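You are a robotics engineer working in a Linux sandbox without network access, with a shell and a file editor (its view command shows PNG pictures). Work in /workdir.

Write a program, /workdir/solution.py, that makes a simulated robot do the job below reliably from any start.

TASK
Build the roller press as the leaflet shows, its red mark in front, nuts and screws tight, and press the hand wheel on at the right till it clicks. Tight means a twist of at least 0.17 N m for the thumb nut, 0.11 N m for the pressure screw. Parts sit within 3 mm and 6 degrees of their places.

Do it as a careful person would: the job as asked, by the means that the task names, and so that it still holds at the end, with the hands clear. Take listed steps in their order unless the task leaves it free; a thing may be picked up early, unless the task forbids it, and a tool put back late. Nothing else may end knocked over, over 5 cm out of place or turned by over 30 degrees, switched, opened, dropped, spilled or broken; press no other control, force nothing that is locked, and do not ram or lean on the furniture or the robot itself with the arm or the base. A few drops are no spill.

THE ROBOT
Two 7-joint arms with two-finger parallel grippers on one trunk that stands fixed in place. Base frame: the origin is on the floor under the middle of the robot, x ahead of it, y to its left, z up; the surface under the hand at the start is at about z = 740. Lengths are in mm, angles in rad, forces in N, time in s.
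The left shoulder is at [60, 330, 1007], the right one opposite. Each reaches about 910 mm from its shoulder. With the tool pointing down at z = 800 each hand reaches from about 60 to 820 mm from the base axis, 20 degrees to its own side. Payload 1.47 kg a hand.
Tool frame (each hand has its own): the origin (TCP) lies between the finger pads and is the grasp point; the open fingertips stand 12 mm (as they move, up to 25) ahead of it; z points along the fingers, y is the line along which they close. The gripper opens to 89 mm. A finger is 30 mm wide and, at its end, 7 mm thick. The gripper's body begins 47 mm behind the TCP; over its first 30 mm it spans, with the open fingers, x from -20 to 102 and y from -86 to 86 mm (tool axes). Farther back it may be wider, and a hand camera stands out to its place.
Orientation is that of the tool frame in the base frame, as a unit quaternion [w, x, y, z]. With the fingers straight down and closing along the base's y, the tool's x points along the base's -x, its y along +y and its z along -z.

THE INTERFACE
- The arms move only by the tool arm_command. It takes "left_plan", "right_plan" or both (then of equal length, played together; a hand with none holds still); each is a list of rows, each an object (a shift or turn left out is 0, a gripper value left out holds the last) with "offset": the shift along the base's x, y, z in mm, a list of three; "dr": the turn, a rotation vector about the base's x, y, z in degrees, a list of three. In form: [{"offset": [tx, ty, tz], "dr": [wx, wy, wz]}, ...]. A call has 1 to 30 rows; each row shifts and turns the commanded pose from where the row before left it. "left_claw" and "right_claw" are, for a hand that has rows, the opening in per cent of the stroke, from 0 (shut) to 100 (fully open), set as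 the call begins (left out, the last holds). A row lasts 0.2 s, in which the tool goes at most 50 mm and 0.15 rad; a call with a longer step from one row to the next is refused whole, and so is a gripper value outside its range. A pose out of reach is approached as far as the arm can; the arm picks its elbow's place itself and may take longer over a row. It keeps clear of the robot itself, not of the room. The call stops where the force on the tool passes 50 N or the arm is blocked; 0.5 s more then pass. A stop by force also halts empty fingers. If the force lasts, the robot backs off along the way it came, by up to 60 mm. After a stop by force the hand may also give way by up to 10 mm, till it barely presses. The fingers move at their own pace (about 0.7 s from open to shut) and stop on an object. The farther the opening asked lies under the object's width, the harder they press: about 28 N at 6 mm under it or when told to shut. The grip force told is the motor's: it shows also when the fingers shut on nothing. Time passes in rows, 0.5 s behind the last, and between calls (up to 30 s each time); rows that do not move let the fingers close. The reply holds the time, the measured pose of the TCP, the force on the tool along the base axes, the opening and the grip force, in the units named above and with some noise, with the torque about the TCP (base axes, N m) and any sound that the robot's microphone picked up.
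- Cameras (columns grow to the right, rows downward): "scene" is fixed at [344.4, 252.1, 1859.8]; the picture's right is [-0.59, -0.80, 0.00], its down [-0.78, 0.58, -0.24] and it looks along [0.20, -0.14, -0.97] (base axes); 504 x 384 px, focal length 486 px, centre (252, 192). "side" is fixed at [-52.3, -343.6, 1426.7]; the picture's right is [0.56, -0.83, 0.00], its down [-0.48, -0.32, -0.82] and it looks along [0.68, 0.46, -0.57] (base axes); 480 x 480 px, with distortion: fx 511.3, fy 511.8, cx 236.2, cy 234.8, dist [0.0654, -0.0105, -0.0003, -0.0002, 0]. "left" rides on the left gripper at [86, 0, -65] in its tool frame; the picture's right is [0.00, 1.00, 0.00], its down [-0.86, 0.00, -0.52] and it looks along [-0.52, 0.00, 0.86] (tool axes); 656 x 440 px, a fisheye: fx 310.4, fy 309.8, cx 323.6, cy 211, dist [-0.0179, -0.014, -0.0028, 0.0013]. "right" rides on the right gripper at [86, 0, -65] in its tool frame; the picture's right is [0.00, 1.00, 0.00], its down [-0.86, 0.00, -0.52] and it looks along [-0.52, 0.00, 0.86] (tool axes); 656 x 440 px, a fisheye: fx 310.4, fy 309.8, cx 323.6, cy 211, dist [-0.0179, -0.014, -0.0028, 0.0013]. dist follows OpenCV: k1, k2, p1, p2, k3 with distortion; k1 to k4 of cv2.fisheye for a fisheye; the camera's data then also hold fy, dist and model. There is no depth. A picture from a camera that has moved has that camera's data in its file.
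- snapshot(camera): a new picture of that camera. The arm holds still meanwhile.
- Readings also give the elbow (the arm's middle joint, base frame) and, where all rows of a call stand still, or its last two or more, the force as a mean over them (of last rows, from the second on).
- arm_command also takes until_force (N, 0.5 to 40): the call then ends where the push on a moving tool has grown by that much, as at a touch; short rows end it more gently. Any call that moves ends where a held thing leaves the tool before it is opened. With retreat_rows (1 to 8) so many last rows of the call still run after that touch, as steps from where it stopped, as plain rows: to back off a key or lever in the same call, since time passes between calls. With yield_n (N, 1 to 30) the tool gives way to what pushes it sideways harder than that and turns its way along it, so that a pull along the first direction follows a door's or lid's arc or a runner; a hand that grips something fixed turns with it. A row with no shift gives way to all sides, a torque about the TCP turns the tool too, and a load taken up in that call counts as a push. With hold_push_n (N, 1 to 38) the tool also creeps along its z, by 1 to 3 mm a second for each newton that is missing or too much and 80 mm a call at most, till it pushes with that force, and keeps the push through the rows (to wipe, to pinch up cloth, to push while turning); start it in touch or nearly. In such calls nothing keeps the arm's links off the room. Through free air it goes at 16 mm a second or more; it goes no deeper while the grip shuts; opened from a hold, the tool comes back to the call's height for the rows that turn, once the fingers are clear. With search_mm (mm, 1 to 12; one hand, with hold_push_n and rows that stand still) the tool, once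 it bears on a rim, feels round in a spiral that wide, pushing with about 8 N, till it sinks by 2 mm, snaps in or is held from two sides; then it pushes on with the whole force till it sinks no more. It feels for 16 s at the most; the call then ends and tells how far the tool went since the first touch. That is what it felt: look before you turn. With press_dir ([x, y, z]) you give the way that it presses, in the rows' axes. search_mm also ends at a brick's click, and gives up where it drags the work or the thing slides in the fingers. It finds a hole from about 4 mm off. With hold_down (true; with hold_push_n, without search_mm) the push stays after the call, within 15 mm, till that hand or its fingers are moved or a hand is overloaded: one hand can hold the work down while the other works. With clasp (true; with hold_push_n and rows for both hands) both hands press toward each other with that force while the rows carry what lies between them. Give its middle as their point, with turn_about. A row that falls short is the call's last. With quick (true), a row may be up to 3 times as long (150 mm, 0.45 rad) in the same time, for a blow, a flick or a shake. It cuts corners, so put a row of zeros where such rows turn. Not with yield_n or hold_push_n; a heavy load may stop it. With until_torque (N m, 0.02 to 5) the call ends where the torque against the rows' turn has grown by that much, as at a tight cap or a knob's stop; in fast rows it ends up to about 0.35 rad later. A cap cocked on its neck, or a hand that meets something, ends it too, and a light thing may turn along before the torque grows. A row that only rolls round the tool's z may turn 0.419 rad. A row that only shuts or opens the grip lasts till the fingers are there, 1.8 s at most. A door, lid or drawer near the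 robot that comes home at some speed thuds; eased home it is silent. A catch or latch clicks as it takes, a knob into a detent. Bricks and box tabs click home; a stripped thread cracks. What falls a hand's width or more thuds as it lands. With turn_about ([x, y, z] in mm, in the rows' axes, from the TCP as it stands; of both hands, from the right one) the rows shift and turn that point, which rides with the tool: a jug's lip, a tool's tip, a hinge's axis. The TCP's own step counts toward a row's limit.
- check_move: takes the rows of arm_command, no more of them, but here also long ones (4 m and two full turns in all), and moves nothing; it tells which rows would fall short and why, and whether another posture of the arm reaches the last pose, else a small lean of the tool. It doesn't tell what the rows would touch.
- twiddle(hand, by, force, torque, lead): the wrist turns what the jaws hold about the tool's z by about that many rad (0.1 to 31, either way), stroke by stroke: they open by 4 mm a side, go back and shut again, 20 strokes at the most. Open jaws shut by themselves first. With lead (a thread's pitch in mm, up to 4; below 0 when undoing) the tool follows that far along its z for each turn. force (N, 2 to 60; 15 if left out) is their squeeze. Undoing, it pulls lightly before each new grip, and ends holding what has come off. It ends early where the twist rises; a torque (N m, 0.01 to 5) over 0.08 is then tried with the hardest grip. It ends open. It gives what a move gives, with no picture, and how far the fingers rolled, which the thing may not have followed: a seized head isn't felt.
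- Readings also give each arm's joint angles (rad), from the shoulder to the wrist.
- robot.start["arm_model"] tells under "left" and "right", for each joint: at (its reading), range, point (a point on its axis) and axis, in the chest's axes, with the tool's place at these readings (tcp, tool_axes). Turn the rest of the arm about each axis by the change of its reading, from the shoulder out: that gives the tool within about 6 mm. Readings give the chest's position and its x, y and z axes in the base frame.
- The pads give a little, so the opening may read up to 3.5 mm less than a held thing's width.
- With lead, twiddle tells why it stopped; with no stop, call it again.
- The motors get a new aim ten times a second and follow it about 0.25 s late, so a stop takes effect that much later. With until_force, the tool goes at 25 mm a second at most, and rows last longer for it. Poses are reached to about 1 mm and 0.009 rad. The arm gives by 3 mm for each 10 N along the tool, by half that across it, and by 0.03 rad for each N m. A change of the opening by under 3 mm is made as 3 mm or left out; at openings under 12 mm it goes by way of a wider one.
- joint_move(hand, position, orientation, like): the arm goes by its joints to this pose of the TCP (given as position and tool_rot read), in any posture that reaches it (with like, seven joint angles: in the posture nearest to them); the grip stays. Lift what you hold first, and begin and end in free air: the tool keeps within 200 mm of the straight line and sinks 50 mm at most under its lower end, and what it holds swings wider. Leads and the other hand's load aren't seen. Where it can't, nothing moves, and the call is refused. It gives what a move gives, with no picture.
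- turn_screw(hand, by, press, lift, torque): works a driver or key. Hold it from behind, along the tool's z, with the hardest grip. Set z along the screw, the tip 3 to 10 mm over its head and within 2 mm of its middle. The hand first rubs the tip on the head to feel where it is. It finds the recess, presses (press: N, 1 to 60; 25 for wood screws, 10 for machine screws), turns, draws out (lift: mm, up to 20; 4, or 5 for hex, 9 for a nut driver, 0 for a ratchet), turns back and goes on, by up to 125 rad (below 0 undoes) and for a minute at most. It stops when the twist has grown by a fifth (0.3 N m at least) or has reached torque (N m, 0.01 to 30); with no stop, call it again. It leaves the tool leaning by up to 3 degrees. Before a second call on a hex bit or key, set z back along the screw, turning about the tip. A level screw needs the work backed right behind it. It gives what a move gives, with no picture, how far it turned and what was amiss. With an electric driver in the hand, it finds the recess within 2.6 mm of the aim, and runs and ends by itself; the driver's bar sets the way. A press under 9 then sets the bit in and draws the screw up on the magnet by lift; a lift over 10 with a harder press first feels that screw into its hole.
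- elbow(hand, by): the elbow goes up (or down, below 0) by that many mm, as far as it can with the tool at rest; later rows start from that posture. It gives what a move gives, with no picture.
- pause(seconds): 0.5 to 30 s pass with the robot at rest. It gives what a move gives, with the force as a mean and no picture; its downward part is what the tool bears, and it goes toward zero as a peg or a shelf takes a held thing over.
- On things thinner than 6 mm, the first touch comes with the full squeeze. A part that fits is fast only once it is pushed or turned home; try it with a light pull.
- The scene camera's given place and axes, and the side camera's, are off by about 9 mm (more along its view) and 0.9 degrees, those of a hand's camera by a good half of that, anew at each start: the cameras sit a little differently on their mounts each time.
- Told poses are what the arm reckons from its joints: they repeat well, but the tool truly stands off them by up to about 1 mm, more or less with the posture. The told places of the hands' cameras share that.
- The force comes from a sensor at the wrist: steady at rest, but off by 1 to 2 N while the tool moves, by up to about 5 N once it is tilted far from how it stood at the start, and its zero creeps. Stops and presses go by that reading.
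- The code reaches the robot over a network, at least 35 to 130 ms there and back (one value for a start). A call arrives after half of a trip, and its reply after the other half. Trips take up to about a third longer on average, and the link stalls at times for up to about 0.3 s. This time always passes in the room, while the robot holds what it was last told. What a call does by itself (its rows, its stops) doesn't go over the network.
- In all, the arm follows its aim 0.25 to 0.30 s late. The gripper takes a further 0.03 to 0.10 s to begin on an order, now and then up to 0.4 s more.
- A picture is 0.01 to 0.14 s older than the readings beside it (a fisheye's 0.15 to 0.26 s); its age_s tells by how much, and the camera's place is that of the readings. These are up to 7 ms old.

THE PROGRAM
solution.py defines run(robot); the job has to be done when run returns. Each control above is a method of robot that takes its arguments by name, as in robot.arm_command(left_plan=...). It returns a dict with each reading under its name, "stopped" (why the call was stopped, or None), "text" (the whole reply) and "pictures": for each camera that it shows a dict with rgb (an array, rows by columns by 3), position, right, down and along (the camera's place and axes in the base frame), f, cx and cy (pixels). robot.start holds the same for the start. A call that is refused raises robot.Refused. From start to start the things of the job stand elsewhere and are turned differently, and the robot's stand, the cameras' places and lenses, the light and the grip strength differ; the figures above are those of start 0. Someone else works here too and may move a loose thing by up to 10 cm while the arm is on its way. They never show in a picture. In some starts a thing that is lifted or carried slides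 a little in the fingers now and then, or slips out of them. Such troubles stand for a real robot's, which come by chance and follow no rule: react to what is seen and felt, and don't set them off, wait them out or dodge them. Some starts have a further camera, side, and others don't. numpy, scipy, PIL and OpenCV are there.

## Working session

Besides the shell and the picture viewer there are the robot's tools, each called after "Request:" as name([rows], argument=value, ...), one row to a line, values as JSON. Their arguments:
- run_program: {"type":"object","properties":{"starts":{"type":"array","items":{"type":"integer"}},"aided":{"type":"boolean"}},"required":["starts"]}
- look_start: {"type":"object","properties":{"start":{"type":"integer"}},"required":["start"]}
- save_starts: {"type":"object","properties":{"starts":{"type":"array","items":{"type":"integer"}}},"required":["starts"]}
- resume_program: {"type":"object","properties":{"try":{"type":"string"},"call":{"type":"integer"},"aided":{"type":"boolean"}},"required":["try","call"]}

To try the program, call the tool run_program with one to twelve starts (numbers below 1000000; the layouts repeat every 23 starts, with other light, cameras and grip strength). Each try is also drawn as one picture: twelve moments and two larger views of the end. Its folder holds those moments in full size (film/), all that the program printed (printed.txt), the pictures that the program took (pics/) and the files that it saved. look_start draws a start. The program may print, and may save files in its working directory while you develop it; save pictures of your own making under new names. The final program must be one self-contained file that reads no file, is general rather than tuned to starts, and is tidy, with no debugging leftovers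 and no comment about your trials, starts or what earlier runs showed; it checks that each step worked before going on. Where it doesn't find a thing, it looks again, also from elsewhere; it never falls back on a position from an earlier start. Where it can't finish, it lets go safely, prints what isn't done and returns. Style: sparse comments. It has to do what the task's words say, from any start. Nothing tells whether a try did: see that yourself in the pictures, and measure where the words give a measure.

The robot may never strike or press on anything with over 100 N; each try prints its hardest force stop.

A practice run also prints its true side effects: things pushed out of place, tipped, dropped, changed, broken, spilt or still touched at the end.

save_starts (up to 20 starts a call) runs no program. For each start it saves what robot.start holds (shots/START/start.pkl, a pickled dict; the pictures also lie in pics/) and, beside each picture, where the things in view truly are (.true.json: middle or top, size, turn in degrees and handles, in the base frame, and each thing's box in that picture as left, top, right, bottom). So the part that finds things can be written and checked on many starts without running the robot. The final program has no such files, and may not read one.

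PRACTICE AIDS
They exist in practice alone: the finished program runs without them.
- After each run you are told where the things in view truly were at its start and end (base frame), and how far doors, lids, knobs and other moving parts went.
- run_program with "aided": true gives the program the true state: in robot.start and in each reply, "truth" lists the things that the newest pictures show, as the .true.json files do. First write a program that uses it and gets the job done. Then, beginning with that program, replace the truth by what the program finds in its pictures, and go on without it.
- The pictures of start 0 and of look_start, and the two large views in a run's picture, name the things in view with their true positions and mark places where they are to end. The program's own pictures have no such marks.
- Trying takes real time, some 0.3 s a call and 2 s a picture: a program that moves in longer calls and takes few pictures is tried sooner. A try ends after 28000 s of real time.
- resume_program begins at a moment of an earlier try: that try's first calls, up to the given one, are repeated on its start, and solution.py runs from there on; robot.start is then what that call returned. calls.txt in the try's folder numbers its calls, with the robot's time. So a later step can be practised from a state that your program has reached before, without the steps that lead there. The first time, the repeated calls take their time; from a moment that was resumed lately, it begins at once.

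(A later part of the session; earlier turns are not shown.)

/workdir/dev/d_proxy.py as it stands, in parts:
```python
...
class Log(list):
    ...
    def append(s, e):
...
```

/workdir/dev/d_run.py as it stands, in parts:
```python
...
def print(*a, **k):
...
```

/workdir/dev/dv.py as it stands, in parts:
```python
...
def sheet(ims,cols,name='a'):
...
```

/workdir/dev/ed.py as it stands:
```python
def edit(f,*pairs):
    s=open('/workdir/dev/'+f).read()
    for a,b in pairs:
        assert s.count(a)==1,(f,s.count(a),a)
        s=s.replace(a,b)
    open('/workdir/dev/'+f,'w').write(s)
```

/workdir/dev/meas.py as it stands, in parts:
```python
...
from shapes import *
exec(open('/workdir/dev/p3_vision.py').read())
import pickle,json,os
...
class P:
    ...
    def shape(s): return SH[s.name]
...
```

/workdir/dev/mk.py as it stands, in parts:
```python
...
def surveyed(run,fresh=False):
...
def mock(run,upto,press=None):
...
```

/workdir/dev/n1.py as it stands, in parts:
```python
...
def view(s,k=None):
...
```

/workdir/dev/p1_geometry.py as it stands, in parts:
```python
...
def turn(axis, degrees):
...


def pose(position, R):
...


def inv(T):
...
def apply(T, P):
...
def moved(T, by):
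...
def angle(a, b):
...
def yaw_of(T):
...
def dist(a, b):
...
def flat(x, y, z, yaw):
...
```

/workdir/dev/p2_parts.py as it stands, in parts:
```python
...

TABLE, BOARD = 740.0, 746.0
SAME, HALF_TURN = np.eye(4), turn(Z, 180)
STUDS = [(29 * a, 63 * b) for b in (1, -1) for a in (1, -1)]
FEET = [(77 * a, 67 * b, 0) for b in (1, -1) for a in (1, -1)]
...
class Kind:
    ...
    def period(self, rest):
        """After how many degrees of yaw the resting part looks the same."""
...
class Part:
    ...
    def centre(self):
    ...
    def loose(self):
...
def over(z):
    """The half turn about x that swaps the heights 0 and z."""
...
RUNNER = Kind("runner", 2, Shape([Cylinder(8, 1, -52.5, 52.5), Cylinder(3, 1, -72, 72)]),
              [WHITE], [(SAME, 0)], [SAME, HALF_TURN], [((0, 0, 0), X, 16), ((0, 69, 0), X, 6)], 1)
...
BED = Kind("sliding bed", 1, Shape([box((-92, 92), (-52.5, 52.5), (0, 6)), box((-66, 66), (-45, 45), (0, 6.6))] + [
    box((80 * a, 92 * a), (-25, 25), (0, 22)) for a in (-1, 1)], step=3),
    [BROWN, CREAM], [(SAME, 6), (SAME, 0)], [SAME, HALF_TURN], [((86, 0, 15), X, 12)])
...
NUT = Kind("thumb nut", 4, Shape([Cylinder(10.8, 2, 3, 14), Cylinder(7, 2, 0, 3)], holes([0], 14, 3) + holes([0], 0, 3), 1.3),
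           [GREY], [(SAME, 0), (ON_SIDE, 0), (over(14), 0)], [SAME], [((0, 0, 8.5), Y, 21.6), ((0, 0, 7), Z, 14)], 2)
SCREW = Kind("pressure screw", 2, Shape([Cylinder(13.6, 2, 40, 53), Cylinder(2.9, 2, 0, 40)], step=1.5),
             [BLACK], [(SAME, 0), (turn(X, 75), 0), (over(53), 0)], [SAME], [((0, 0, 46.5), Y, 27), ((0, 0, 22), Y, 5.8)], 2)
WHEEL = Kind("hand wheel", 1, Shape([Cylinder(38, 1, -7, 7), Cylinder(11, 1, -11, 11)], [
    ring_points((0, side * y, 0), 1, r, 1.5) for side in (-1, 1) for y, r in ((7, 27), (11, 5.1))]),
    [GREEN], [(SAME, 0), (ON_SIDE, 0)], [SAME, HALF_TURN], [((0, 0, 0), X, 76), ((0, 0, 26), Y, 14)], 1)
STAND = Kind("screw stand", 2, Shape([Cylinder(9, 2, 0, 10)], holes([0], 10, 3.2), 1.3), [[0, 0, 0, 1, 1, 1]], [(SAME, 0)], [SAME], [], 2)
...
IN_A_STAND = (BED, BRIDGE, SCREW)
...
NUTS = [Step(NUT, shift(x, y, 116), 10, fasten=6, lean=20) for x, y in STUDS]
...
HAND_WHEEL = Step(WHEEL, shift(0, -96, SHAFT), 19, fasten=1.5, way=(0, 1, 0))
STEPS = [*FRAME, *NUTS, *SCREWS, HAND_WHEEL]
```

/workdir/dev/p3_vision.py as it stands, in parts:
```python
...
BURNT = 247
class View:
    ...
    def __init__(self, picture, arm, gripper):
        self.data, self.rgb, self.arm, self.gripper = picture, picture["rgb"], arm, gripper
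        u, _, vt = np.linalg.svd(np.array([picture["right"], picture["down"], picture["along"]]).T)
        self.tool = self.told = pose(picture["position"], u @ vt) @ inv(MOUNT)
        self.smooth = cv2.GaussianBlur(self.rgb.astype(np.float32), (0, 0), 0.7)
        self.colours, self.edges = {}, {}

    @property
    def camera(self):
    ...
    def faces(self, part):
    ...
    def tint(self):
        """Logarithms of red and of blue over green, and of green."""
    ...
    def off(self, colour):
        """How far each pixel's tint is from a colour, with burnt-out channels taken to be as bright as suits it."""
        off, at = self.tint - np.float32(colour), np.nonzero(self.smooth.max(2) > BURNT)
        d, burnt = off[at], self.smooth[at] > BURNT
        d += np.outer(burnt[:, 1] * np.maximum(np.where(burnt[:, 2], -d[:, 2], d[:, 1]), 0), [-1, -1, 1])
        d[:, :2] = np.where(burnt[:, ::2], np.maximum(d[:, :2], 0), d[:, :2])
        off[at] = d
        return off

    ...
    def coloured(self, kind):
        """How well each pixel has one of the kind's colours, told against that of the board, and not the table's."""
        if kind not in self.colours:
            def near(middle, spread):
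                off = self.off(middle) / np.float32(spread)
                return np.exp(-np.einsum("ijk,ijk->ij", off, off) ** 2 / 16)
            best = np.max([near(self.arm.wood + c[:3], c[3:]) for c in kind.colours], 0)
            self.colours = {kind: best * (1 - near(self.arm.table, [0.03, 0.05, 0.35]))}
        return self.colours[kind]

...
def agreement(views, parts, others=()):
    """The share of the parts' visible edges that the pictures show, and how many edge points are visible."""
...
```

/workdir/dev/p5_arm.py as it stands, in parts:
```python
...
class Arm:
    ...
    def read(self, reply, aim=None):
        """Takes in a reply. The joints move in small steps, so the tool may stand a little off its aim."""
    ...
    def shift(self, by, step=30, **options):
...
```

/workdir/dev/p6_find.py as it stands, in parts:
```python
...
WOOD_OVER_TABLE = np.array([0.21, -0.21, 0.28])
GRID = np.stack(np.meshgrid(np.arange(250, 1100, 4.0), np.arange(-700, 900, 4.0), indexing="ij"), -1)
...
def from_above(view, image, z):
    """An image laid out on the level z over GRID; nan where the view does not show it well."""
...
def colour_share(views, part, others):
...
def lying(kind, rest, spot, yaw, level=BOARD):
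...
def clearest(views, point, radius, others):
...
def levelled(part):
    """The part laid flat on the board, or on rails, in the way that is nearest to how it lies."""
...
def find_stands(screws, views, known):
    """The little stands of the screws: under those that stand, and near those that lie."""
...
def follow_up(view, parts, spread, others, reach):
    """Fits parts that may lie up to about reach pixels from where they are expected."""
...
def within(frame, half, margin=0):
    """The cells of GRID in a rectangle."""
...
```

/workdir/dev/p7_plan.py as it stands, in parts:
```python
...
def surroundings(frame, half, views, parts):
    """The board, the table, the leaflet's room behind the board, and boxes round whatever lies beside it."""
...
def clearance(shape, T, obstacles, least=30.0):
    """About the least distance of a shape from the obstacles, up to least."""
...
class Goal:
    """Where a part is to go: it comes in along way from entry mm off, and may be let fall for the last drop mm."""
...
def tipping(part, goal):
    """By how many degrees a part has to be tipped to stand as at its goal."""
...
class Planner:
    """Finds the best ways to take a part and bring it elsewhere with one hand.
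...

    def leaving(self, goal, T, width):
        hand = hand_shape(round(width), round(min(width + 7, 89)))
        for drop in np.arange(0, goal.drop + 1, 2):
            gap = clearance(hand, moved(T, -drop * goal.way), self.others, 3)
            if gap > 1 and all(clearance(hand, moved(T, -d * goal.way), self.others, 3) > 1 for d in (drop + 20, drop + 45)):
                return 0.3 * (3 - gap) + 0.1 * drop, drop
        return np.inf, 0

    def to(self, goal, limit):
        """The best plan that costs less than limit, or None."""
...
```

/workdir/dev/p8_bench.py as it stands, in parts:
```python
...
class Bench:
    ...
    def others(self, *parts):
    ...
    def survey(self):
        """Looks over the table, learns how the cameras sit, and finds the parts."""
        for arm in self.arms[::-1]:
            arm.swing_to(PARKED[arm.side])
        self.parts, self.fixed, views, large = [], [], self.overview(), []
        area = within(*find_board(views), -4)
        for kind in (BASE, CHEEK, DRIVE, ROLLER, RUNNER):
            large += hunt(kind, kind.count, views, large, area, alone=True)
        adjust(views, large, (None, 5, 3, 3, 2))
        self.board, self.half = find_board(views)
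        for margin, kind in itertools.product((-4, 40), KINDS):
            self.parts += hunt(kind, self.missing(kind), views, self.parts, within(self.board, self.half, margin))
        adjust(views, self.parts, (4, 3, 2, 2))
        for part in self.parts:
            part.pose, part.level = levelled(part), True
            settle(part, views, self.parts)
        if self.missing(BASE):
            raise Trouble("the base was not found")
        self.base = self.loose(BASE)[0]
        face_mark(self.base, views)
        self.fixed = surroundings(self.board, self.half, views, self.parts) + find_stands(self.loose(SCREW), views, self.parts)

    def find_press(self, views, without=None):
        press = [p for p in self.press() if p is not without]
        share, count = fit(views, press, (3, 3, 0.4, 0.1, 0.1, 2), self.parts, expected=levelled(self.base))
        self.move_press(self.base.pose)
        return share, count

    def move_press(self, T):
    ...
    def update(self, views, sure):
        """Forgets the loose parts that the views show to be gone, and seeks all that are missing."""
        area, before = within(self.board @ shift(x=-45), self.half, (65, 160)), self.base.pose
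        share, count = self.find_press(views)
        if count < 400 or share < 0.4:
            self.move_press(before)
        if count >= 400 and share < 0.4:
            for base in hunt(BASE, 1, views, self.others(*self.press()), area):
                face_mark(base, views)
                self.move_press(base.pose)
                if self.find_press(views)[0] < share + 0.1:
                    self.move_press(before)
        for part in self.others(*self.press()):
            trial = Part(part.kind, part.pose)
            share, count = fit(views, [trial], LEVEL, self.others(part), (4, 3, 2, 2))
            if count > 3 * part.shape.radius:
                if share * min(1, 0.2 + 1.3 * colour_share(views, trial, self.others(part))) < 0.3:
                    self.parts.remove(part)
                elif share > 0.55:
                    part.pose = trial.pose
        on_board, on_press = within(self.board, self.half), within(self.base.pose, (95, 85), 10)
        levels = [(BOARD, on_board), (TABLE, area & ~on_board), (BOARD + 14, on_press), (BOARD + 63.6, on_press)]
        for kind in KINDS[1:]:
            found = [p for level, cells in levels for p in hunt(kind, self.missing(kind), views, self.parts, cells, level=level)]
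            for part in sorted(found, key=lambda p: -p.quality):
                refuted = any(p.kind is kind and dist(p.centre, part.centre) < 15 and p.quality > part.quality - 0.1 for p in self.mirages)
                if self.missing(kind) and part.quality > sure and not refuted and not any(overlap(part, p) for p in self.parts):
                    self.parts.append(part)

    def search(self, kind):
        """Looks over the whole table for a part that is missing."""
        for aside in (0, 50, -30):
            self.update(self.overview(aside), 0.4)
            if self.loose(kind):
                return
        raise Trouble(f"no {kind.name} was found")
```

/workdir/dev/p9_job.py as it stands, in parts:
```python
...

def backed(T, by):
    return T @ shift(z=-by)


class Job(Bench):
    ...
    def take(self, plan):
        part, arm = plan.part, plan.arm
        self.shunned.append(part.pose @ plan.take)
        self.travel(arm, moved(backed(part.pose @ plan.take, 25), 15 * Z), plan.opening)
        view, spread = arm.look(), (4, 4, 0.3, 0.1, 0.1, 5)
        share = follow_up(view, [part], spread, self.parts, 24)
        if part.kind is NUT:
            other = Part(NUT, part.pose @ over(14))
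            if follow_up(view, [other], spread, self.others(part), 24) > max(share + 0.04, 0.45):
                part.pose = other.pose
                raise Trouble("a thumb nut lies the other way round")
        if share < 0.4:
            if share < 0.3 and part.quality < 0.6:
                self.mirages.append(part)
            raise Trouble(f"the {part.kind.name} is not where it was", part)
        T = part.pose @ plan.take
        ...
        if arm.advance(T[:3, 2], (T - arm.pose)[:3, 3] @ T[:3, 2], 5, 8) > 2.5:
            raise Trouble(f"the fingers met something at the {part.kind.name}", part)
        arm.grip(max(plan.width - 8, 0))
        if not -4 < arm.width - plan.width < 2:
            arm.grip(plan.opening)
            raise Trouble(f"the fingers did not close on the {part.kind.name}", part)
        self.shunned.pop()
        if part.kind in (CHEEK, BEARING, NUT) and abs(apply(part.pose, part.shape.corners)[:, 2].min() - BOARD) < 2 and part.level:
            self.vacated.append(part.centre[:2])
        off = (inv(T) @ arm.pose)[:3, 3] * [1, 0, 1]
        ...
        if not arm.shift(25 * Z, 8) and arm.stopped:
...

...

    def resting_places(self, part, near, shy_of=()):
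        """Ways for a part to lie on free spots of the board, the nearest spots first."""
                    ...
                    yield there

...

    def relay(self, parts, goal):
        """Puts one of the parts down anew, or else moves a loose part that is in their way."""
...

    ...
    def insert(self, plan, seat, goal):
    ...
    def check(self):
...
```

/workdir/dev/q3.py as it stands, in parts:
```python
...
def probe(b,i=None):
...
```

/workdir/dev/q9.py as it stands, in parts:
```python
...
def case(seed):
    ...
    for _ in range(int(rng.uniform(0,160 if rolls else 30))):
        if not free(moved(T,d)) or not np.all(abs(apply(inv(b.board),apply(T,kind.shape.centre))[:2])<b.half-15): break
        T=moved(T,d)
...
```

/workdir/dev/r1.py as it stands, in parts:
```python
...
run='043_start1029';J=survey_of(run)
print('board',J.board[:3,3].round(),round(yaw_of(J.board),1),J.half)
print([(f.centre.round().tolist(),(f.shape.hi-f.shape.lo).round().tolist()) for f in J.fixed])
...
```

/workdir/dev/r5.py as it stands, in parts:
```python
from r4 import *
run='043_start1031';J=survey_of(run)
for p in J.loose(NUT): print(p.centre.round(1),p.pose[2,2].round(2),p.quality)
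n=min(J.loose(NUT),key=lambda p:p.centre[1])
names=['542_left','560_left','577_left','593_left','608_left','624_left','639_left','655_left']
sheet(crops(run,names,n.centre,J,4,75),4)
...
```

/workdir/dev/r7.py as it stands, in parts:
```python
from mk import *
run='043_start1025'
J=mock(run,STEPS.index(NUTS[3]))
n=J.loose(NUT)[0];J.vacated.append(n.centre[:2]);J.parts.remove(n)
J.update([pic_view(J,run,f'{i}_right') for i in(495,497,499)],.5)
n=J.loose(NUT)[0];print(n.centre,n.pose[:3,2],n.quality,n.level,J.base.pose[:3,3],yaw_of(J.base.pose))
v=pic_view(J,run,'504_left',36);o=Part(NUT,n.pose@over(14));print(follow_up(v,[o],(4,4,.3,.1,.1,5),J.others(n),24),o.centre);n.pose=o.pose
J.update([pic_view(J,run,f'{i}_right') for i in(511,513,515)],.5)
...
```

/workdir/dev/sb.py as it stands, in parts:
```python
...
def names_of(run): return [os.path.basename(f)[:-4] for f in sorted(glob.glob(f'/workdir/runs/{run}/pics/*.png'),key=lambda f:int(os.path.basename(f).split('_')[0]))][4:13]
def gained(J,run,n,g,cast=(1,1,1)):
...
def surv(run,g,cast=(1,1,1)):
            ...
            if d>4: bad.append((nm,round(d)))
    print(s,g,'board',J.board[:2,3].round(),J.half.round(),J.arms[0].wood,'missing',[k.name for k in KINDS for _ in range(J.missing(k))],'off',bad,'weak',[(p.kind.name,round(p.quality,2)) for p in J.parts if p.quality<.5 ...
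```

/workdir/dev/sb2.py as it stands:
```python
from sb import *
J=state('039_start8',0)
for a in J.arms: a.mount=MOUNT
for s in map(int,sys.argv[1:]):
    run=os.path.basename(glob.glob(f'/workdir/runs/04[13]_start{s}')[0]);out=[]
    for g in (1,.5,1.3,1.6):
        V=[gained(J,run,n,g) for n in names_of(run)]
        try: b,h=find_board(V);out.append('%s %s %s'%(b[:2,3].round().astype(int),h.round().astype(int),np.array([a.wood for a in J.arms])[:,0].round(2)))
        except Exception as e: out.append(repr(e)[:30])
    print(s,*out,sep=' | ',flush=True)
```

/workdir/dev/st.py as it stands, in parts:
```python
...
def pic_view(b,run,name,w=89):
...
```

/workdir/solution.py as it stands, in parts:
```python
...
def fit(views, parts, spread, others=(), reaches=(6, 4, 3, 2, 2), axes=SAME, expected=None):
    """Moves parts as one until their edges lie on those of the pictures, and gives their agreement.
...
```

```bash
cd /workdir/dev && sed -n 20,50p p6_find.py && grep -n "half" p7_plan.py p8_bench.py p9_job.py
```

```text
    values = view.sample(uv, image)
    values[~good] = np.nan
    return values


def find_board(views):
    """Learns the colours of board and table in each camera. Gives the board's frame and its half sides."""
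    votes, seen = np.zeros(GRID.shape[:2]), np.zeros(GRID.shape[:2])
    for arm in {v.arm for v in views}:
        own = [v for v in views if v.arm is arm]
        tints = np.array([from_above(v, v.tint, BOARD) for v in own]).reshape(-1, 3)
        warm = tints[(abs(tints[:, 0] - 0.17) < 0.2) & (abs(tints[:, 1] + 0.42) < 0.25)]
        wood = np.median(warm[warm[:, 2] > np.percentile(warm[:, 2], 30)], 0)
        arm.table = np.median(tints[np.all(abs(tints - wood - [-0.14, 0.2, -0.35]) < [0.17, 0.14, 0.45], 1)], 0)
        unburnt = np.where((wood - arm.table) / WOOD_OVER_TABLE < 0.85, arm.table + WOOD_OVER_TABLE, wood)
        arm.wood = unburnt if wood[0] + wood[2] > np.log(BURNT) - 0.1 else wood
        maps = np.array([from_above(v, v.off(arm.wood), BOARD) for v in own])
        votes += np.all(abs(maps) < [0.08, 0.16, 0.7], -1).sum(0)
        seen += np.isfinite(maps[..., 0]).sum(0)
    wood = ndimage.binary_opening(votes > 0.4 * seen + 0.01, iterations=2)
    labels, _ = ndimage.label(ndimage.binary_dilation(wood, iterations=5))
    cells = GRID[wood & (labels == np.bincount(labels[wood]).argmax())]
    (x, y), sides, degrees = cv2.minAreaRect(cells.astype(np.float32))
    yaw = wrap(degrees, 90)
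    return flat(x, y, BOARD, yaw), np.array(sides)[::1 if abs(wrap(degrees - yaw, 180)) < 45 else -1] / 2


def colour_share(views, part, others):
    hits = total = 0
    for view in views:
        if view.faces(part):
p7_plan.py:12:def surroundings(frame, half, views, parts):
p7_plan.py:14:    (a, b), low = half, TABLE - BOARD
p7_plan.py:19:    beside = within(frame, (a - 5, b + 200)) & ~within(frame, half, 12)
p7_plan.py:220:def next_stroke(base, goal, obstacles, board, half, arms):
p7_plan.py:245:        beyond = abs(at.real - middle) + FEET[0][0] * abs(np.cos(yaw)) + FEET[0][1] * abs(np.sin(yaw)) - half[0]
p8_bench.py:17:        self.base = self.busy = self.board = self.half = None
p8_bench.py:111:        self.board, self.half = find_board(views)
p8_bench.py:113:            self.parts += hunt(kind, self.missing(kind), views, self.parts, within(self.board, self.half, margin))
p8_bench.py:122:        self.fixed = surroundings(self.board, self.half, views, self.parts) + find_stands(self.loose(SCREW), views, self.parts)
p8_bench.py:137:        area, before = within(self.board @ shift(x=-45), self.half, (65, 160)), self.base.pose
p8_bench.py:155:        on_board, on_press = within(self.board, self.half), within(self.base.pose, (95, 85), 10)
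p9_job.py:345:            if abs(foot[0]) > self.half[0] + 2:
p9_job.py:347:                self.drag(stud, -np.sign(foot[0]) * on_board[0, :2], abs(foot[0]) - self.half[0] + 16, 0)
p9_job.py:349:                self.drag(*next_stroke(self.base, goal, others, self.board, self.half, self.arms))
```

```bash
cd /workdir/dev && python - <<'E'
from ed import edit
s=open('p6_find.py').read();a=s.index('def find_board');b=s.index('def colour_share')
s=s[:a]+'''def learn_colours(arm, views):
    """The tints of table and board in one camera. Where the board is burnt out, the table tells its tint."""
    tints = np.array([from_above(v, v.tint, BOARD) for v in views]).reshape(-1, 3)
    warm = tints[(abs(tints[:, 0] - 0.17) < 0.2) & (abs(tints[:, 1] + 0.42) < 0.25)]
    arm.wood = np.median(warm[warm[:, 2] > np.percentile(warm[:, 2], 30)], 0)
    arm.table = np.median(tints[np.all(abs(tints - arm.wood - [-0.14, 0.2, -0.35]) < [0.17, 0.14, 0.45], 1)], 0)
    if arm.wood[0] + arm.wood[2] > np.log(BURNT) - 0.1:
        arm.wood = np.where((arm.wood - arm.table) / WOOD_OVER_TABLE < 0.85, arm.table + WOOD_OVER_TABLE, arm.wood)


def find_board(views):
    """The frame in which the board's rectangle takes in the most wood and the least table."""
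    def woodiness(view):
        wood, table = (np.all(abs(view.off(c)) < [0.08, 0.12, 0.7], -1) for c in (view.arm.wood, view.arm.table))
        return from_above(view, np.float32(wood) - np.float32(table), BOARD)

    for arm in {v.arm for v in views}:
        learn_colours(arm, [v for v in views if v.arm is arm])
    maps = np.array([woodiness(v) for v in views])
    evidence, best = np.nansum(maps, 0) / (np.isfinite(maps).sum(0) + 0.5), (-np.inf, None)
    for yaw in np.arange(-15, 15.1, 0.5):
        points = apply(turn(Z, yaw), np.insert(GRID - GRID.mean((0, 1)), 2, 0, 2))[..., :2] + GRID.mean((0, 1))
        turned = ndimage.map_coordinates(evidence, np.moveaxis(points - GRID[0, 0], 2, 0) / 4, order=1)
        score = ndimage.gaussian_filter(ndimage.uniform_filter(turned, HALF // 2 | 1, mode="constant"), 1)
        if score.max() > best[0]:
            best = score.max(), flat(*points.reshape(-1, 2)[score.argmax()], BOARD, yaw)
    return best[1]


'''+s[b:]
open('p6_find.py','w').write(s)
edit('p2_parts.py',('TABLE, BOARD = 740.0, 746.0\n','TABLE, BOARD = 740.0, 746.0\nHALF = np.array([166, 441])  # the board\'s half depth and length\n'))
edit('p7_plan.py',('def surroundings(frame, half, views, parts)','def surroundings(frame, views, parts)'),('(a, b), low = half,','(a, b), low = HALF,'),('~within(frame, half, 12)','~within(frame, HALF, 12)'),('obstacles, board, half, arms)','obstacles, board, arms)'),('- half[0]','- HALF[0]'))
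edit('p8_bench.py',('self.board = self.half = None','self.board = None'),('within(*find_board(views), -4)','within(find_board(views), HALF, -4)'),('self.board, self.half = find_board','self.board = find_board'),('surroundings(self.board, self.half, views','surroundings(self.board, views'))
edit('p9_job.py',('self.board, self.half, self.arms','self.board, self.arms'))
for f in('p8_bench.py','p9_job.py'):
    s=open(f).read().replace('self.half','HALF');open(f,'w').write(s)
edit('sb2.py',("b,h=find_board(V);out.append('%s %s %s'%(b[:2,3].round().astype(int),h.round().astype(int),","b=find_board(V);out.append('%s %.1f %s'%(b[:2,3].round().astype(int),yaw_of(b),"))
edit('sb.py',('J.half.round()','round(yaw_of(J.board),1)'))
edit('q9.py',('b.half-15','HALF-15'))
E
export OMP_NUM_THREADS=1; (python sb2.py $(seq 1013 1022) > o1.txt 2>&1 &  python sb2.py $(seq 1023 1032) > o2.txt 2>&1; wait); cat o1.txt o2.txt
```

```text
1013 | [610 188] 0.0 [0.17 0.19] | [610 188] 0.0 [0.17 0.19] | [610 188] 0.0 [0.16 0.2 ] | [610 188] 0.0 [0.17 0.2 ]
1014 | [606 136] 0.0 [0.17 0.19] | [606 136] 0.0 [0.16 0.18] | [606 136] 0.0 [0.15 0.18] | [606 136] 0.0 [0.21 0.2 ]
1015 | [606  80] 0.0 [0.2  0.16] | [606  80] 0.0 [0.2  0.15] | [606  84] 0.0 [0.2  0.21] | [606  84] 0.0 [0.2  0.21]
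1016 | [606 128] 0.0 [0.23 0.22] | [606 128] 0.0 [0.22 0.22] | [606 128] 0.0 [0.2 0.2] | [606 128] 0.0 [0.04 0.22]
1017 | [634  40] 0.0 [0.17 0.24] | [634  40] 0.0 [0.17 0.15] | [634  40] 0.0 [0.2  0.22] | [632  29] -1.5 [0.2  0.21]
1018 | [606 132] 0.0 [0.18 0.21] | [606 132] 0.0 [0.18 0.21] | [606 132] 0.0 [0.16 0.22] | [606 132] 0.0 [0.18 0.21]
1019 | [607 130] -1.5 [0.19 0.16] | [607 130] -1.5 [0.19 0.16] | [607 130] -1.5 [0.18 0.17] | [607 130] -1.5 [0.19 0.16]
1020 | [606 228] 0.0 [0.2  0.19] | [606 228] 0.0 [0.2  0.19] | [606 228] 0.0 [0.19 0.18] | [602 228] 0.0 [0.2  0.19]
1021 | [626  83] 1.0 [0.16 0.19] | [626  87] 1.0 [0.15 0.18] | [626  87] 1.0 [0.15 0.19] | [626  87] 1.0 [0.15 0.21]
1022 | [623 137] -1.0 [0.17 0.17] | [623 137] -1.0 [0.17 0.17] | [623 137] -1.0 [0.15 0.19] | [623 137] -1.0 [0.19 0.21]
1023 | [625 131] 1.0 [0.21 0.21] | [625 131] 1.0 [0.21 0.21] | [625 131] 1.0 [0.21 0.22] | [625 131] 1.0 [0.21 0.21]
1024 | [602 132] 0.0 [0.2  0.29] | [602 132] 0.0 [0.2  0.29] | [602 132] 0.0 [0.19 0.3 ] | [598 132] 0.0 [0.2  0.21]
1025 | [706  28] 0.0 [0.15 0.15] | [706  28] 0.0 [0.15 0.15] | [703  28] 0.5 [0.11 0.21] | [474 553] -1.5 [0.22 0.21]
1026 | [606 188] 0.0 [0.15 0.17] | [606 188] 0.0 [0.15 0.16] | [606 188] 0.0 [0.14 0.18] | [449 184] 3.0 [0.21 0.21]
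1027 | [624  35] 1.5 [0.18 0.23] | [624  35] 1.5 [0.18 0.22] | [623  35] 1.0 [0.17 0.24] | [623  35] 1.0 [0.18 0.21]
1028 | [606 184] 0.0 [0.2  0.19] | [602 184] 0.0 [0.19 0.14] | [602 184] 0.0 [0.21 0.2 ] | [609 183] 0.5 [0.21 0.21]
1029 | [622  80] 0.5 [0.19 0.11] | [622  80] 0.5 [0.07 0.11] | [622  80] 0.5 [0.21 0.11] | [252 348] -0.5 [0.23 0.19]
1030 | [606 132] 0.0 [0.16 0.2 ] | [606 132] 0.0 [0.16 0.2 ] | [606 132] 0.0 [0.15 0.2 ] | [606 132] 0.0 [0.21 0.2 ]
1031 | [675 176] -1.0 [0.05 0.15] | [675 176] -1.0 [0.05 0.15] | [675 180] -1.0 [0.05 0.16] | [675 180] -1.0 [0.07 0.21]
1032 | [658 140] 0.0 [0.2  0.23] | [658 140] 0.0 [0.19 0.22] | [658 140] 0.0 [0.2  0.23] | [658 140] 0.0 [0.21 0.24]
```

```bash
cd /workdir/dev && export OMP_NUM_THREADS=1; (timeout 560 python sb.py 1 1029 1017 1031 1026 1028 1015 > o1.txt 2>&1 &  timeout 560 python sb.py 1.45 1013 1015 1018 1024 1028 1030 > o2.txt 2>&1; wait); cat o1.txt o2.txt | sed 's/np.float32//g'
```

```text
1029 1.0 board [622.  79.] 1.0 [ 0.19 -0.3   5.54] missing [] off [] weak [] boxes 6 75 s
1017 1.0 board [634.  40.] 0.0 [ 0.17 -0.33  5.24] missing [] off [] weak [('runner', (0.5))] boxes 7 69 s
1031 1.0 board [675. 176.] -1.0 [ 0.05 -0.26  5.2 ] missing [] off [] weak [] boxes 7 74 s
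1026 1.0 board [610. 188.] 0.0 [ 0.15 -0.33  5.11] missing [] off [] weak [] boxes 7 68 s
1028 1.0 board [606. 180.] 0.0 [ 0.2  -0.32  5.29] missing [] off [] weak [] boxes 7 68 s
1015 1.0 board [606.  80.] 0.0 [ 0.2  -0.36  5.13] missing [] off [] weak [] boxes 8 65 s
1013 1.45 board [607. 189.] -0.5 [ 0.16 -0.37  5.42] missing ['sliding bed', 'runner'] off [('thin runner', 50), ('sliding bed', 999)] weak [] boxes 9 96 s
1015 1.45 board [606.  80.] 0.0 [ 0.21 -0.36  5.46] missing ['sliding bed', 'runner'] off [('thin runner', 322), ('thin runner', 356), ('sliding bed', 999), ('thumb nut', 88), ('thumb nut', 68)] weak [('thumb nut', 0.48), ('thumb nut', 0.45), ('thumb nut', 0.42), ('thumb nut', 0.45), ('runner', (0.34))] boxes 7 101 s
1018 1.45 board [606. 132.] 0.0 [ 0.18 -0.35  5.47] missing ['bridge'] off [('red bridge', 55), ('sliding bed', 13)] weak [('sliding bed', (0.47))] boxes 7 88 s
1024 1.45 board [606. 128.] 0.0 [ 0.2  -0.34  5.43] missing [] off [('sliding bed', 14)] weak [('sliding bed', (0.43))] boxes 7 84 s
1028 1.45 board [606. 180.] 0.0 [ 0.21 -0.31  5.83] missing ['thumb nut'] off [('thin runner', 50), ('thumb nut', 125), ('thumb nut', 120)] weak [('thumb nut', 0.37), ('thumb nut', 0.36), ('thumb nut', 0.35), ('runner', 0.36)] boxes 6 84 s
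1030 1.45 board [606. 128.] 0.0 [ 0.14 -0.28  5.45] missing [] off [] weak [] boxes 7 74 s
```

```bash
cd /workdir/dev && python - <<'E'
from ed import edit
edit('p3_vision.py',('''        """How well each pixel has one of the kind's colours, told against that of the board, and not the table's."""''','''        """How well each pixel has one of the kind's colours, told against that of the board, and is neither table nor burnt-out wood."""'''),
('''            self.colours = {kind: best * (1 - near(self.arm.table, [0.03, 0.05, 0.35]))}''','''            wood = near(self.arm.wood, [0.06, 0.08, 0.5]) * (self.smooth[..., 0] > BURNT)
            self.colours = {kind: best * (1 - near(self.arm.table, [0.03, 0.05, 0.35])) * (1 - wood)}'''),
('np.nonzero(self.smooth.max(2) > BURNT)','self.burnt'),
('''        self.colours, self.edges = {}, {}
''','''        self.colours, self.edges, self.burnt = {}, {}, np.nonzero(self.smooth.max(2) > BURNT)
'''))
E
export OMP_NUM_THREADS=1; (timeout 570 python sb.py 1.45 1024 1028 1016 1019 1023 1027 > o1.txt 2>&1 &  (timeout 400 python sb.py 1.45 1013 1015 1018 1022;timeout 160 python sb.py 1 1029) > o2.txt 2>&1; wait); cat o1.txt o2.txt | sed 's/np.float32//g'
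```

```text
1024 1.45 board [606. 128.] 0.0 [ 0.2  -0.34  5.43] missing [] off [] weak [] boxes 7 66 s
1028 1.45 board [606. 180.] 0.0 [ 0.21 -0.31  5.83] missing ['sliding bed', 'runner', 'runner', 'thumb nut', 'thumb nut'] off [('thin runner', 999), ('thin runner', 999), ('sliding bed', 999)] weak [('bed roller', (0.48)), ('thumb nut', (0.3)), ('thumb nut', (0.31))] boxes 6 76 s
1016 1.45 board [606. 132.] 0.0 [ 0.23 -0.39  5.3 ] missing ['sliding bed'] off [('sliding bed', 999)] weak [('runner', (0.49))] boxes 7 81 s
1019 1.45 board [607. 126.] -1.5 [ 0.18 -0.33  5.41] missing [] off [] weak [] boxes 8 72 s
1023 1.45 board [621. 135.] 1.0 [ 0.21 -0.35  5.48] missing [] off [] weak [('bearing', (0.42))] boxes 7 87 s
1027 1.45 board [623.  39.] 1.0 [ 0.18 -0.34  5.54] missing [] off [] weak [] boxes 7 71 s
1013 1.45 board [607. 189.] -0.5 [ 0.16 -0.37  5.42] missing [] off [] weak [] boxes 8 72 s
1015 1.45 board [606.  80.] 0.0 [ 0.21 -0.36  5.46] missing ['runner'] off [('thin runner', 51)] weak [('runner', (0.33)), ('thumb nut', (0.47)), ('thumb nut', (0.45)), ('thumb nut', (0.33))] boxes 7 75 s
1018 1.45 board [606. 132.] 0.0 [ 0.18 -0.35  5.47] missing [] off [] weak [] boxes 7 72 s
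1022 1.45 board [623. 137.] -1.0 [ 0.17 -0.34  5.47] missing ['runner', 'runner'] off [('thin runner', 999), ('thin runner', 999)] weak [('thumb nut', (0.5)), ('thumb nut', (0.47))] boxes 6 80 s
1029 1.0 board [622.  79.] 1.0 [ 0.19 -0.3   5.54] missing [] off [] weak [] boxes 6 68 s
```

```bash
cd /workdir/dev && cat > r8.py <<'E'
from sb import *
ims=[]
for s,kind,nm in((1016,BED,'sliding bed'),(1022,RUNNER,'thin runner')):
    run=os.path.basename(glob.glob(f'/workdir/runs/04[13]_start{s}')[0]);J0=surv(run,1);V=[gained(J0,run,n,1.45) for n in names_of(run)]
    find_board(V);print([(a.wood,a.table) for a in J0.arms])
    p=J0.loose(kind)[0];oth=J0.others(p)
    for v in V:
        if v.faces(p): print(v.arm.side,round(agreement([v],[p],oth)[0],2),round(colour_share([v],p,oth),2),end=' | ')
    print()
    v=clearest(V,p.centre,p.shape.radius,[])
    maps=[from_above(v,v.coloured(kind),BOARD+10) for v in V];e=np.nansum(maps,0)/(np.isfinite(maps).sum(0)+.7)
    near,wide=(ndimage.gaussian_filter(e,kind.shape.radius/a) for a in(12,4));ev=(near-.8*wide)*within(J0.board,HALF);i=np.round((p.centre[:2]-GRID[0,0])/4).astype(int);print('evidence',ev[i[0],i[1]],ev.max())
    ims+=[v.rgb,np.dstack([v.coloured(kind)*255]*3).astype('u1')]
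sheet(ims,2)
E
OMP_NUM_THREADS=1 python r8.py
```

```text
[(array([ 0.23, -0.39,  5.3 ]), array([ 0.02, -0.17,  5.04], dtype=float32)), (array([ 0.23, -0.38,  5.45]), array([ 0.02, -0.17,  5.17], dtype=float32))]
left 0.87 0.3 | left 0.86 0.36 | left 0.79 0.28 | 
evidence 0.04250303554554408 0.1471414413694673
[(array([ 0.17, -0.34,  5.47]), array([-0.04, -0.13,  5.22], dtype=float32)), (array([ 0.21, -0.3 ,  5.74]), array([ 0.  , -0.09,  5.46], dtype=float32))]
left 0.66 0.6 | left 0.42 0.66 | right 0.44 0.11 | right 0.62 0.1 | right 0.43 0.1 | right 0.71 0.09 | 
evidence 0.05165841033790321 0.48671514938696125
```

View /workdir/a.png

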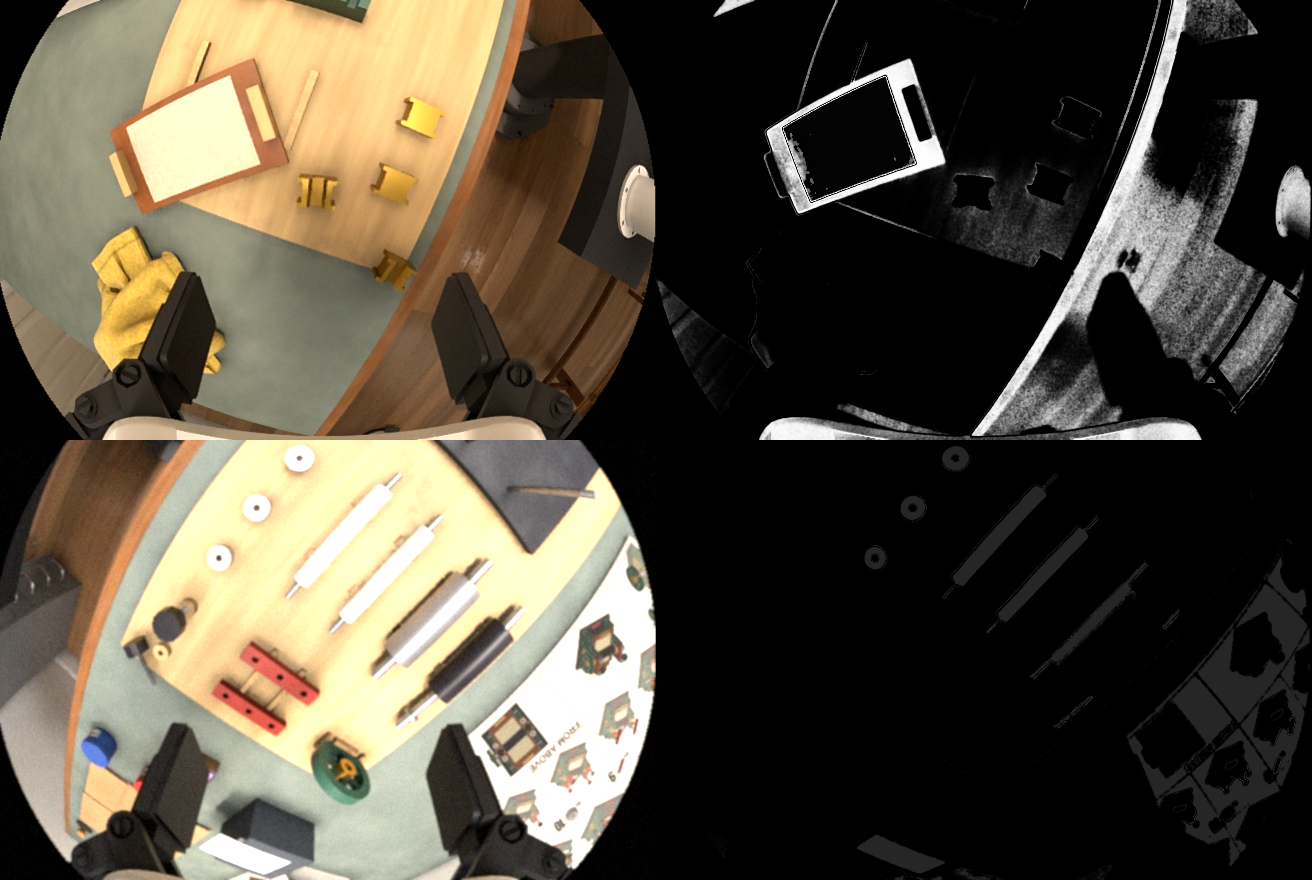

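```bash
cd /workdir/dev && python - <<'E'
from ed import edit
edit('p3_vision.py',('''            best = np.max([near(self.arm.wood + c[:3], c[3:]) for c in kind.colours], 0)
            wood = near(self.arm.wood, [0.06, 0.08, 0.5]) * (self.smooth[..., 0] > BURNT)
            self.colours = {kind: best * (1 - near(self.arm.table, [0.03, 0.05, 0.35])) * (1 - wood)}''','''            wood = near(self.arm.wood, [0.06, 0.08, 0.5]) * (self.smooth[..., 0] > BURNT)
            table = near(self.arm.table, [0.03, 0.05, 0.35]) * (self.smooth[..., 2] < BURNT)
            best = np.max([near(self.arm.wood + c[:3], c[3:]) * (1 - wood if c[2] < -0.3 else 1) for c in kind.colours], 0)
            self.colours = {kind: best * (1 - table)}'''))
E
export OMP_NUM_THREADS=1; (timeout 570 python sb.py 1.45 1024 1028 1016 1019 1023 1027 1020 > o1.txt 2>&1 &  (timeout 400 python sb.py 1.45 1013 1015 1018 1022 1021;timeout 160 python sb.py 1 1029) > o2.txt 2>&1; wait); cat o1.txt o2.txt | sed 's/np.float32//g'
```

```text
1024 1.45 board [606. 128.] 0.0 [ 0.2  -0.34  5.43] missing [] off [] weak [] boxes 7 70 s
1028 1.45 board [606. 180.] 0.0 [ 0.21 -0.31  5.83] missing ['runner'] off [('thin runner', 282), ('thin runner', 321), ('thumb nut', 99), ('thumb nut', 71)] weak [('thumb nut', 0.27), ('thumb nut', 0.38), ('thumb nut', 0.37), ('thumb nut', 0.36), ('runner', 0.38)] boxes 6 76 s
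1016 1.45 board [606. 132.] 0.0 [ 0.23 -0.39  5.3 ] missing [] off [] weak [] boxes 7 61 s
1019 1.45 board [607. 126.] -1.5 [ 0.18 -0.33  5.41] missing [] off [] weak [] boxes 8 66 s
1023 1.45 board [621. 135.] 1.0 [ 0.21 -0.35  5.48] missing [] off [] weak [('bearing', (0.41))] boxes 7 80 s
1027 1.45 board [623.  39.] 1.0 [ 0.18 -0.34  5.54] missing [] off [] weak [] boxes 7 64 s
1020 1.45 board [606. 232.] 0.0 [ 0.2  -0.37  5.39] missing [] off [] weak [] boxes 6 65 s
1013 1.45 board [607. 189.] -0.5 [ 0.16 -0.37  5.42] missing [] off [] weak [] boxes 8 70 s
1015 1.45 board [606.  80.] 0.0 [ 0.21 -0.36  5.46] missing [] off [] weak [] boxes 7 73 s
1018 1.45 board [606. 132.] 0.0 [ 0.18 -0.35  5.47] missing [] off [] weak [] boxes 7 60 s
1022 1.45 board [623. 137.] -1.0 [ 0.17 -0.34  5.47] missing [] off [] weak [] boxes 6 69 s
1021 1.45 board [626.  83.] 1.0 [ 0.14 -0.32  5.45] missing [] off [] weak [] boxes 6 65 s
1029 1.0 board [622.  79.] 1.0 [ 0.19 -0.3   5.54] missing [] off [] weak [] boxes 6 62 s
```

```bash
cd /workdir/dev && python - <<'E'
from ed import edit
s=open('p9_job.py').read();a=s.index('    def resting_places');b=s.index('    def relay(')
s=s[:a]+'''    def spots(self, part, near):
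        """Flat spots of the board that parts have left free, roomy and near ones first."""
        def room(spot):
            inland = np.min(HALF - abs(apply(inv(self.board), [*spot, 0])[:2]))
            return min(clearance(STAND.shape, shift(*spot, BOARD + 35), self.others(part), 120), 1.3 * inland)

        return sorted((s for s in self.vacated if room(s) > 20), key=lambda s: dist(s, near) - 4 * room(s))

    def resting_places(self, part, spot, shy_of=()):
        kind, others = part.kind, self.others(part)
        places = [Part(kind, lying(kind, rest, spot, yaw))
                  for rest in kind.rests[kind in IN_A_STAND:] for yaw in np.arange(0, kind.period(rest), 45)]
        return [p for p in places if clearance(kind.shape, p.pose, others) > 10 and clearance(kind.shape, p.pose, shy_of) > 29]

    def relay_to(self, planner, places, goal, least):
        """The best plan to lay a part in one of the places, and its cost with all that follows, if that is less than least.
        There it may have to be tipped further before it can be taken to its goal; with no way on, it is just moved."""
        def best_of(planner, places, least, stranded):
            best = None
            for there in places:
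                due = RELAY * (tipping(there, goal) > 62 + goal.lean)
                plan = least - due > 3 and planner.to(Goal(there.pose, drop=14), min(16, least - due))
                cost = plan.cost + min(onward(there), stranded(there)) if plan else np.inf
                best, least = (plan, cost) if cost < least else (best, least)
            return best, least

        @functools.cache
        def onward(there):
            then = Planner(there, self.arms, planner.others)
            plan = then.to(goal, 10)
            better = [p for p in places if tipping(p, goal) < tipping(there, goal) - 30]
            return plan.cost if plan else RELAY + best_of(then, better, np.inf, lambda p: np.inf)[1]

        places = sorted(places, key=lambda p: tipping(p, goal))
        return best_of(planner, places, least, lambda p: STRANDED if dist(p.centre, planner.part.centre) > 30 else np.inf)

    def plan_relay(self, parts, goal, shy_of=()):
        """How to put one of the parts down anew, in a plain grasp if possible."""
        best, least = None, np.inf
        for anyhow, part in itertools.product((False, True), parts):
            if anyhow and least < STRANDED:
                break
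            planner = Planner(part, self.arms, self.parts + self.fixed, self.shunned, anyhow)
            for i, spot in enumerate(self.spots(part, (part.centre + goal.pose[:3, 3])[:2] / 2)[:7] if planner.can_take() else ()):
                if i < 2 or least >= STRANDED:
                    plan, cost = self.relay_to(planner, self.resting_places(part, spot, shy_of), goal, least - 1.5)
                    best, least = (plan, cost) if plan else (best, least)
        return best

'''+s[b:]
open('p9_job.py','w').write(s)
edit('p9_job.py',('def backed(T, by):','RELAY, STRANDED = 8, 70  # the costs of one more putting down, and of knowing no way on\n\n\ndef backed(T, by):'),
('''        if part.kind is NUT:
            other =''','''        if part.kind is NUT and 16 < angle(view.eye - part.centre, part.pose[:3, 2]) < 164:
            other ='''),
('''            self.vacated.append(part.centre[:2])''','''            self.vacated = [s for s in self.vacated if dist(s, part.centre[:2]) > 25] + [part.centre[:2]]'''))
edit('p7_plan.py',('''    def leaving(self, goal, T, width):''','''    def can_take(self):
        return any(start.best(arm, G, width, 16)[1] is not None for start, width, poses in self.starts for _, G in poses for arm in self.arms)

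    def leaving(self, goal, T, width):'''))
edit('p8_bench.py',('''        press = [p for p in self.press() if p is not without]
        share, count = fit(views, press, (3, 3, 0.4, 0.1, 0.1, 2), self.parts, expected=levelled(self.base))
        self.move_press(self.base.pose)
        return share, count
''','''        """Fits the press to the views, from beside its place too if it seems to have been nudged."""
        press, before, found = [p for p in self.press() if p is not without], self.base.pose, []
        for x, y in [(0, 0), (0, 8), (0, -8), (8, 0), (-8, 0), (0, 16), (0, -16)]:
            self.move_press(before @ shift(x, y))
            share, count = fit(views, press, (3, 3, 0.4, 0.1, 0.1, 2), self.parts, expected=levelled(self.base))
            found.append((share - 0.12 * bool(found), share, count, self.base.pose))
            if share > 0.45 or count < 300:
                break
        _, share, count, T = max(found, key=lambda f: f[0])
        self.move_press(T)
        return share, count
'''),
('''                    self.parts.append(part)

''','''                    self.parts.append(part)
        self.ground()

    def ground(self):
        """Raises the loose parts that seem to be sunk into board or table."""
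        for part in self.others(*self.press()):
            part.pose = moved(part.pose, -Z * min(clearance(part.shape, part.pose, self.fixed[:2]), 0))

'''),
('''find_stands(self.loose(SCREW), views, self.parts)
''','''find_stands(self.loose(SCREW), views, self.parts)
        self.ground()
'''))
E
cat > r9.py <<'E'
from mk import *
if sys.argv[1]=='a':
  run='043_start1025';surveyed(run,True)
  J=mock(run,STEPS.index(NUTS[3]))
  n=J.loose(NUT)[0];J.vacated.append(n.centre[:2]);J.parts.remove(n)
  J.update([pic_view(J,run,f'{i}_right') for i in(495,497,499)],.5)
  n=J.loose(NUT)[0];print(n.centre,n.pose[:3,2],n.quality,n.level,J.base.pose[:3,3],yaw_of(J.base.pose))
  v=pic_view(J,run,'504_left',36);o=Part(NUT,n.pose@over(14));print(follow_up(v,[n],(4,4,.3,.1,.1,5),J.others(n),24),follow_up(v,[o],(4,4,.3,.1,.1,5),J.others(n),24),o.centre);n.pose=o.pose
  J.update([pic_view(J,run,f'{i}_right') for i in(511,513,515)],.5)
  n=J.loose(NUT)[0];print(n.centre,n.pose[:3,2],n.quality,n.level)
  probe(J)
else:
  run='043_start1027';J=mock(run,len(STEPS)-1);w=J.loose(WHEEL)[0];w.seat=HAND_WHEEL.seat;J.move_press(J.base.pose)
  V=[pic_view(J,run,f'{i}_left') for i in(866,868,870)]
  T=J.base.pose;print(fit(V,J.press(),(3,3,.4,.1,.1,2),J.parts,expected=levelled(J.base)),J.base.pose[:3,3]);J.move_press(T)
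  print(J.find_press(V),J.base.pose[:3,3]);J.look_around=lambda *a:V;J.check();print(J.doubts)
  run='043_start1031';J=mock(run,STEPS.index(NUTS[3]))
  n=J.loose(NUT)[0];J.vacated.append(n.centre[:2]);J.parts.remove(n)
  J.update([pic_view(J,run,f'{i}_right') for i in(550,552,554)],.5)
  n=J.loose(NUT)[0];print(n.centre,n.pose[:3,2],n.quality,n.level)
  if n.pose[2,2]<0: n.pose=n.pose@over(14)
  for nm in['542_left','560_left','577_left','593_left','608_left','624_left','639_left','655_left']:
    v=pic_view(J,run,nm,36);print(nm,[round(follow_up(v,[Part(NUT,n.pose@R)],(4,4,.3,.1,.1,5),[],24),2) for R in(SAME,over(14))],round(angle(v.eye-n.centre,Z)))
  n.pose=n.pose@over(14);probe(J)
E
export OMP_NUM_THREADS=1; (timeout 570 python r9.py a > o1.txt 2>&1 &  timeout 570 python r9.py b > o2.txt 2>&1; wait); cat o1.txt o2.txt
```

```text
[ 553.31 -106.78  753.15] [-0.02  0.01  1.  ] 0.79210144 False [607.83  15.52 746.06] -1.9026802988415499
0.5412269864845131 0.7266560222601769 [ 553.5  -105.3   753.11]
[ 553.43 -106.64  753.22] [ 0.02 -0.01 -1.  ] 0.79210144 False
  plan 9.1 left 21.6 at [ 545. -111.  776.] z [ 0.63  0.35 -0.7 ] ->  [ 589. -202.  757.] [-0.87  0.49  0.  ] z [ 0.5  -0.5  -0.71] relay 63 s
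  plan 8.3 right 21.6 at [ 597. -211.  776.] z [-0.5   0.5  -0.71] ->  [ 589. -149.  753.] [-0.  0.  1.] z [ 0.71  0.   -0.71] relay 66 s
  plan 0.3 right 21.6 at [ 589. -149.  775.] z [-0.  0. -1.] ->  [577. -46. 875.] [-0.  0.  1.] z [-0. -0. -1.] direct 67 s
(0.22458810499719326, 6928) [627.29  35.57 746.46]
(0.5589918302266887, 6772) [627.35  28.45 746.76]
[]
[580.18 -94.21 753.53] [ 0.01 -0.08  1.  ] 0.8821017825580433 False
542_left [0.92, 0.61] 4
560_left [0.53, 0.64] 31
577_left [0.94, 0.58] 4
593_left [0.56, 0.74] 32
608_left [0.91, 0.54] 5
624_left [0.6, 0.76] 32
639_left [0.86, 0.55] 4
655_left [0.56, 0.7] 32
  plan 8.4 right 21.6 at [580. -87. 777.] z [-0.   -0.65 -0.76] ->  [558.   0. 757.] [-0.15 -0.99  0.  ] z [-0.5   0.5  -0.71] relay 48 s
  plan 7.7 right 21.6 at [544.  14. 774.] z [ 0.61 -0.61 -0.5 ] ->  [558.   0. 753.] [0. 0. 1.] z [ 0.5   0.   -0.87] relay 51 s
  plan 0.3 left 21.6 at [558.   0. 775.] z [-0. -0. -1.] ->  [646. 114. 875.] [ 0. -0.  1.] z [ 0. -0. -1.] direct 51 s
```

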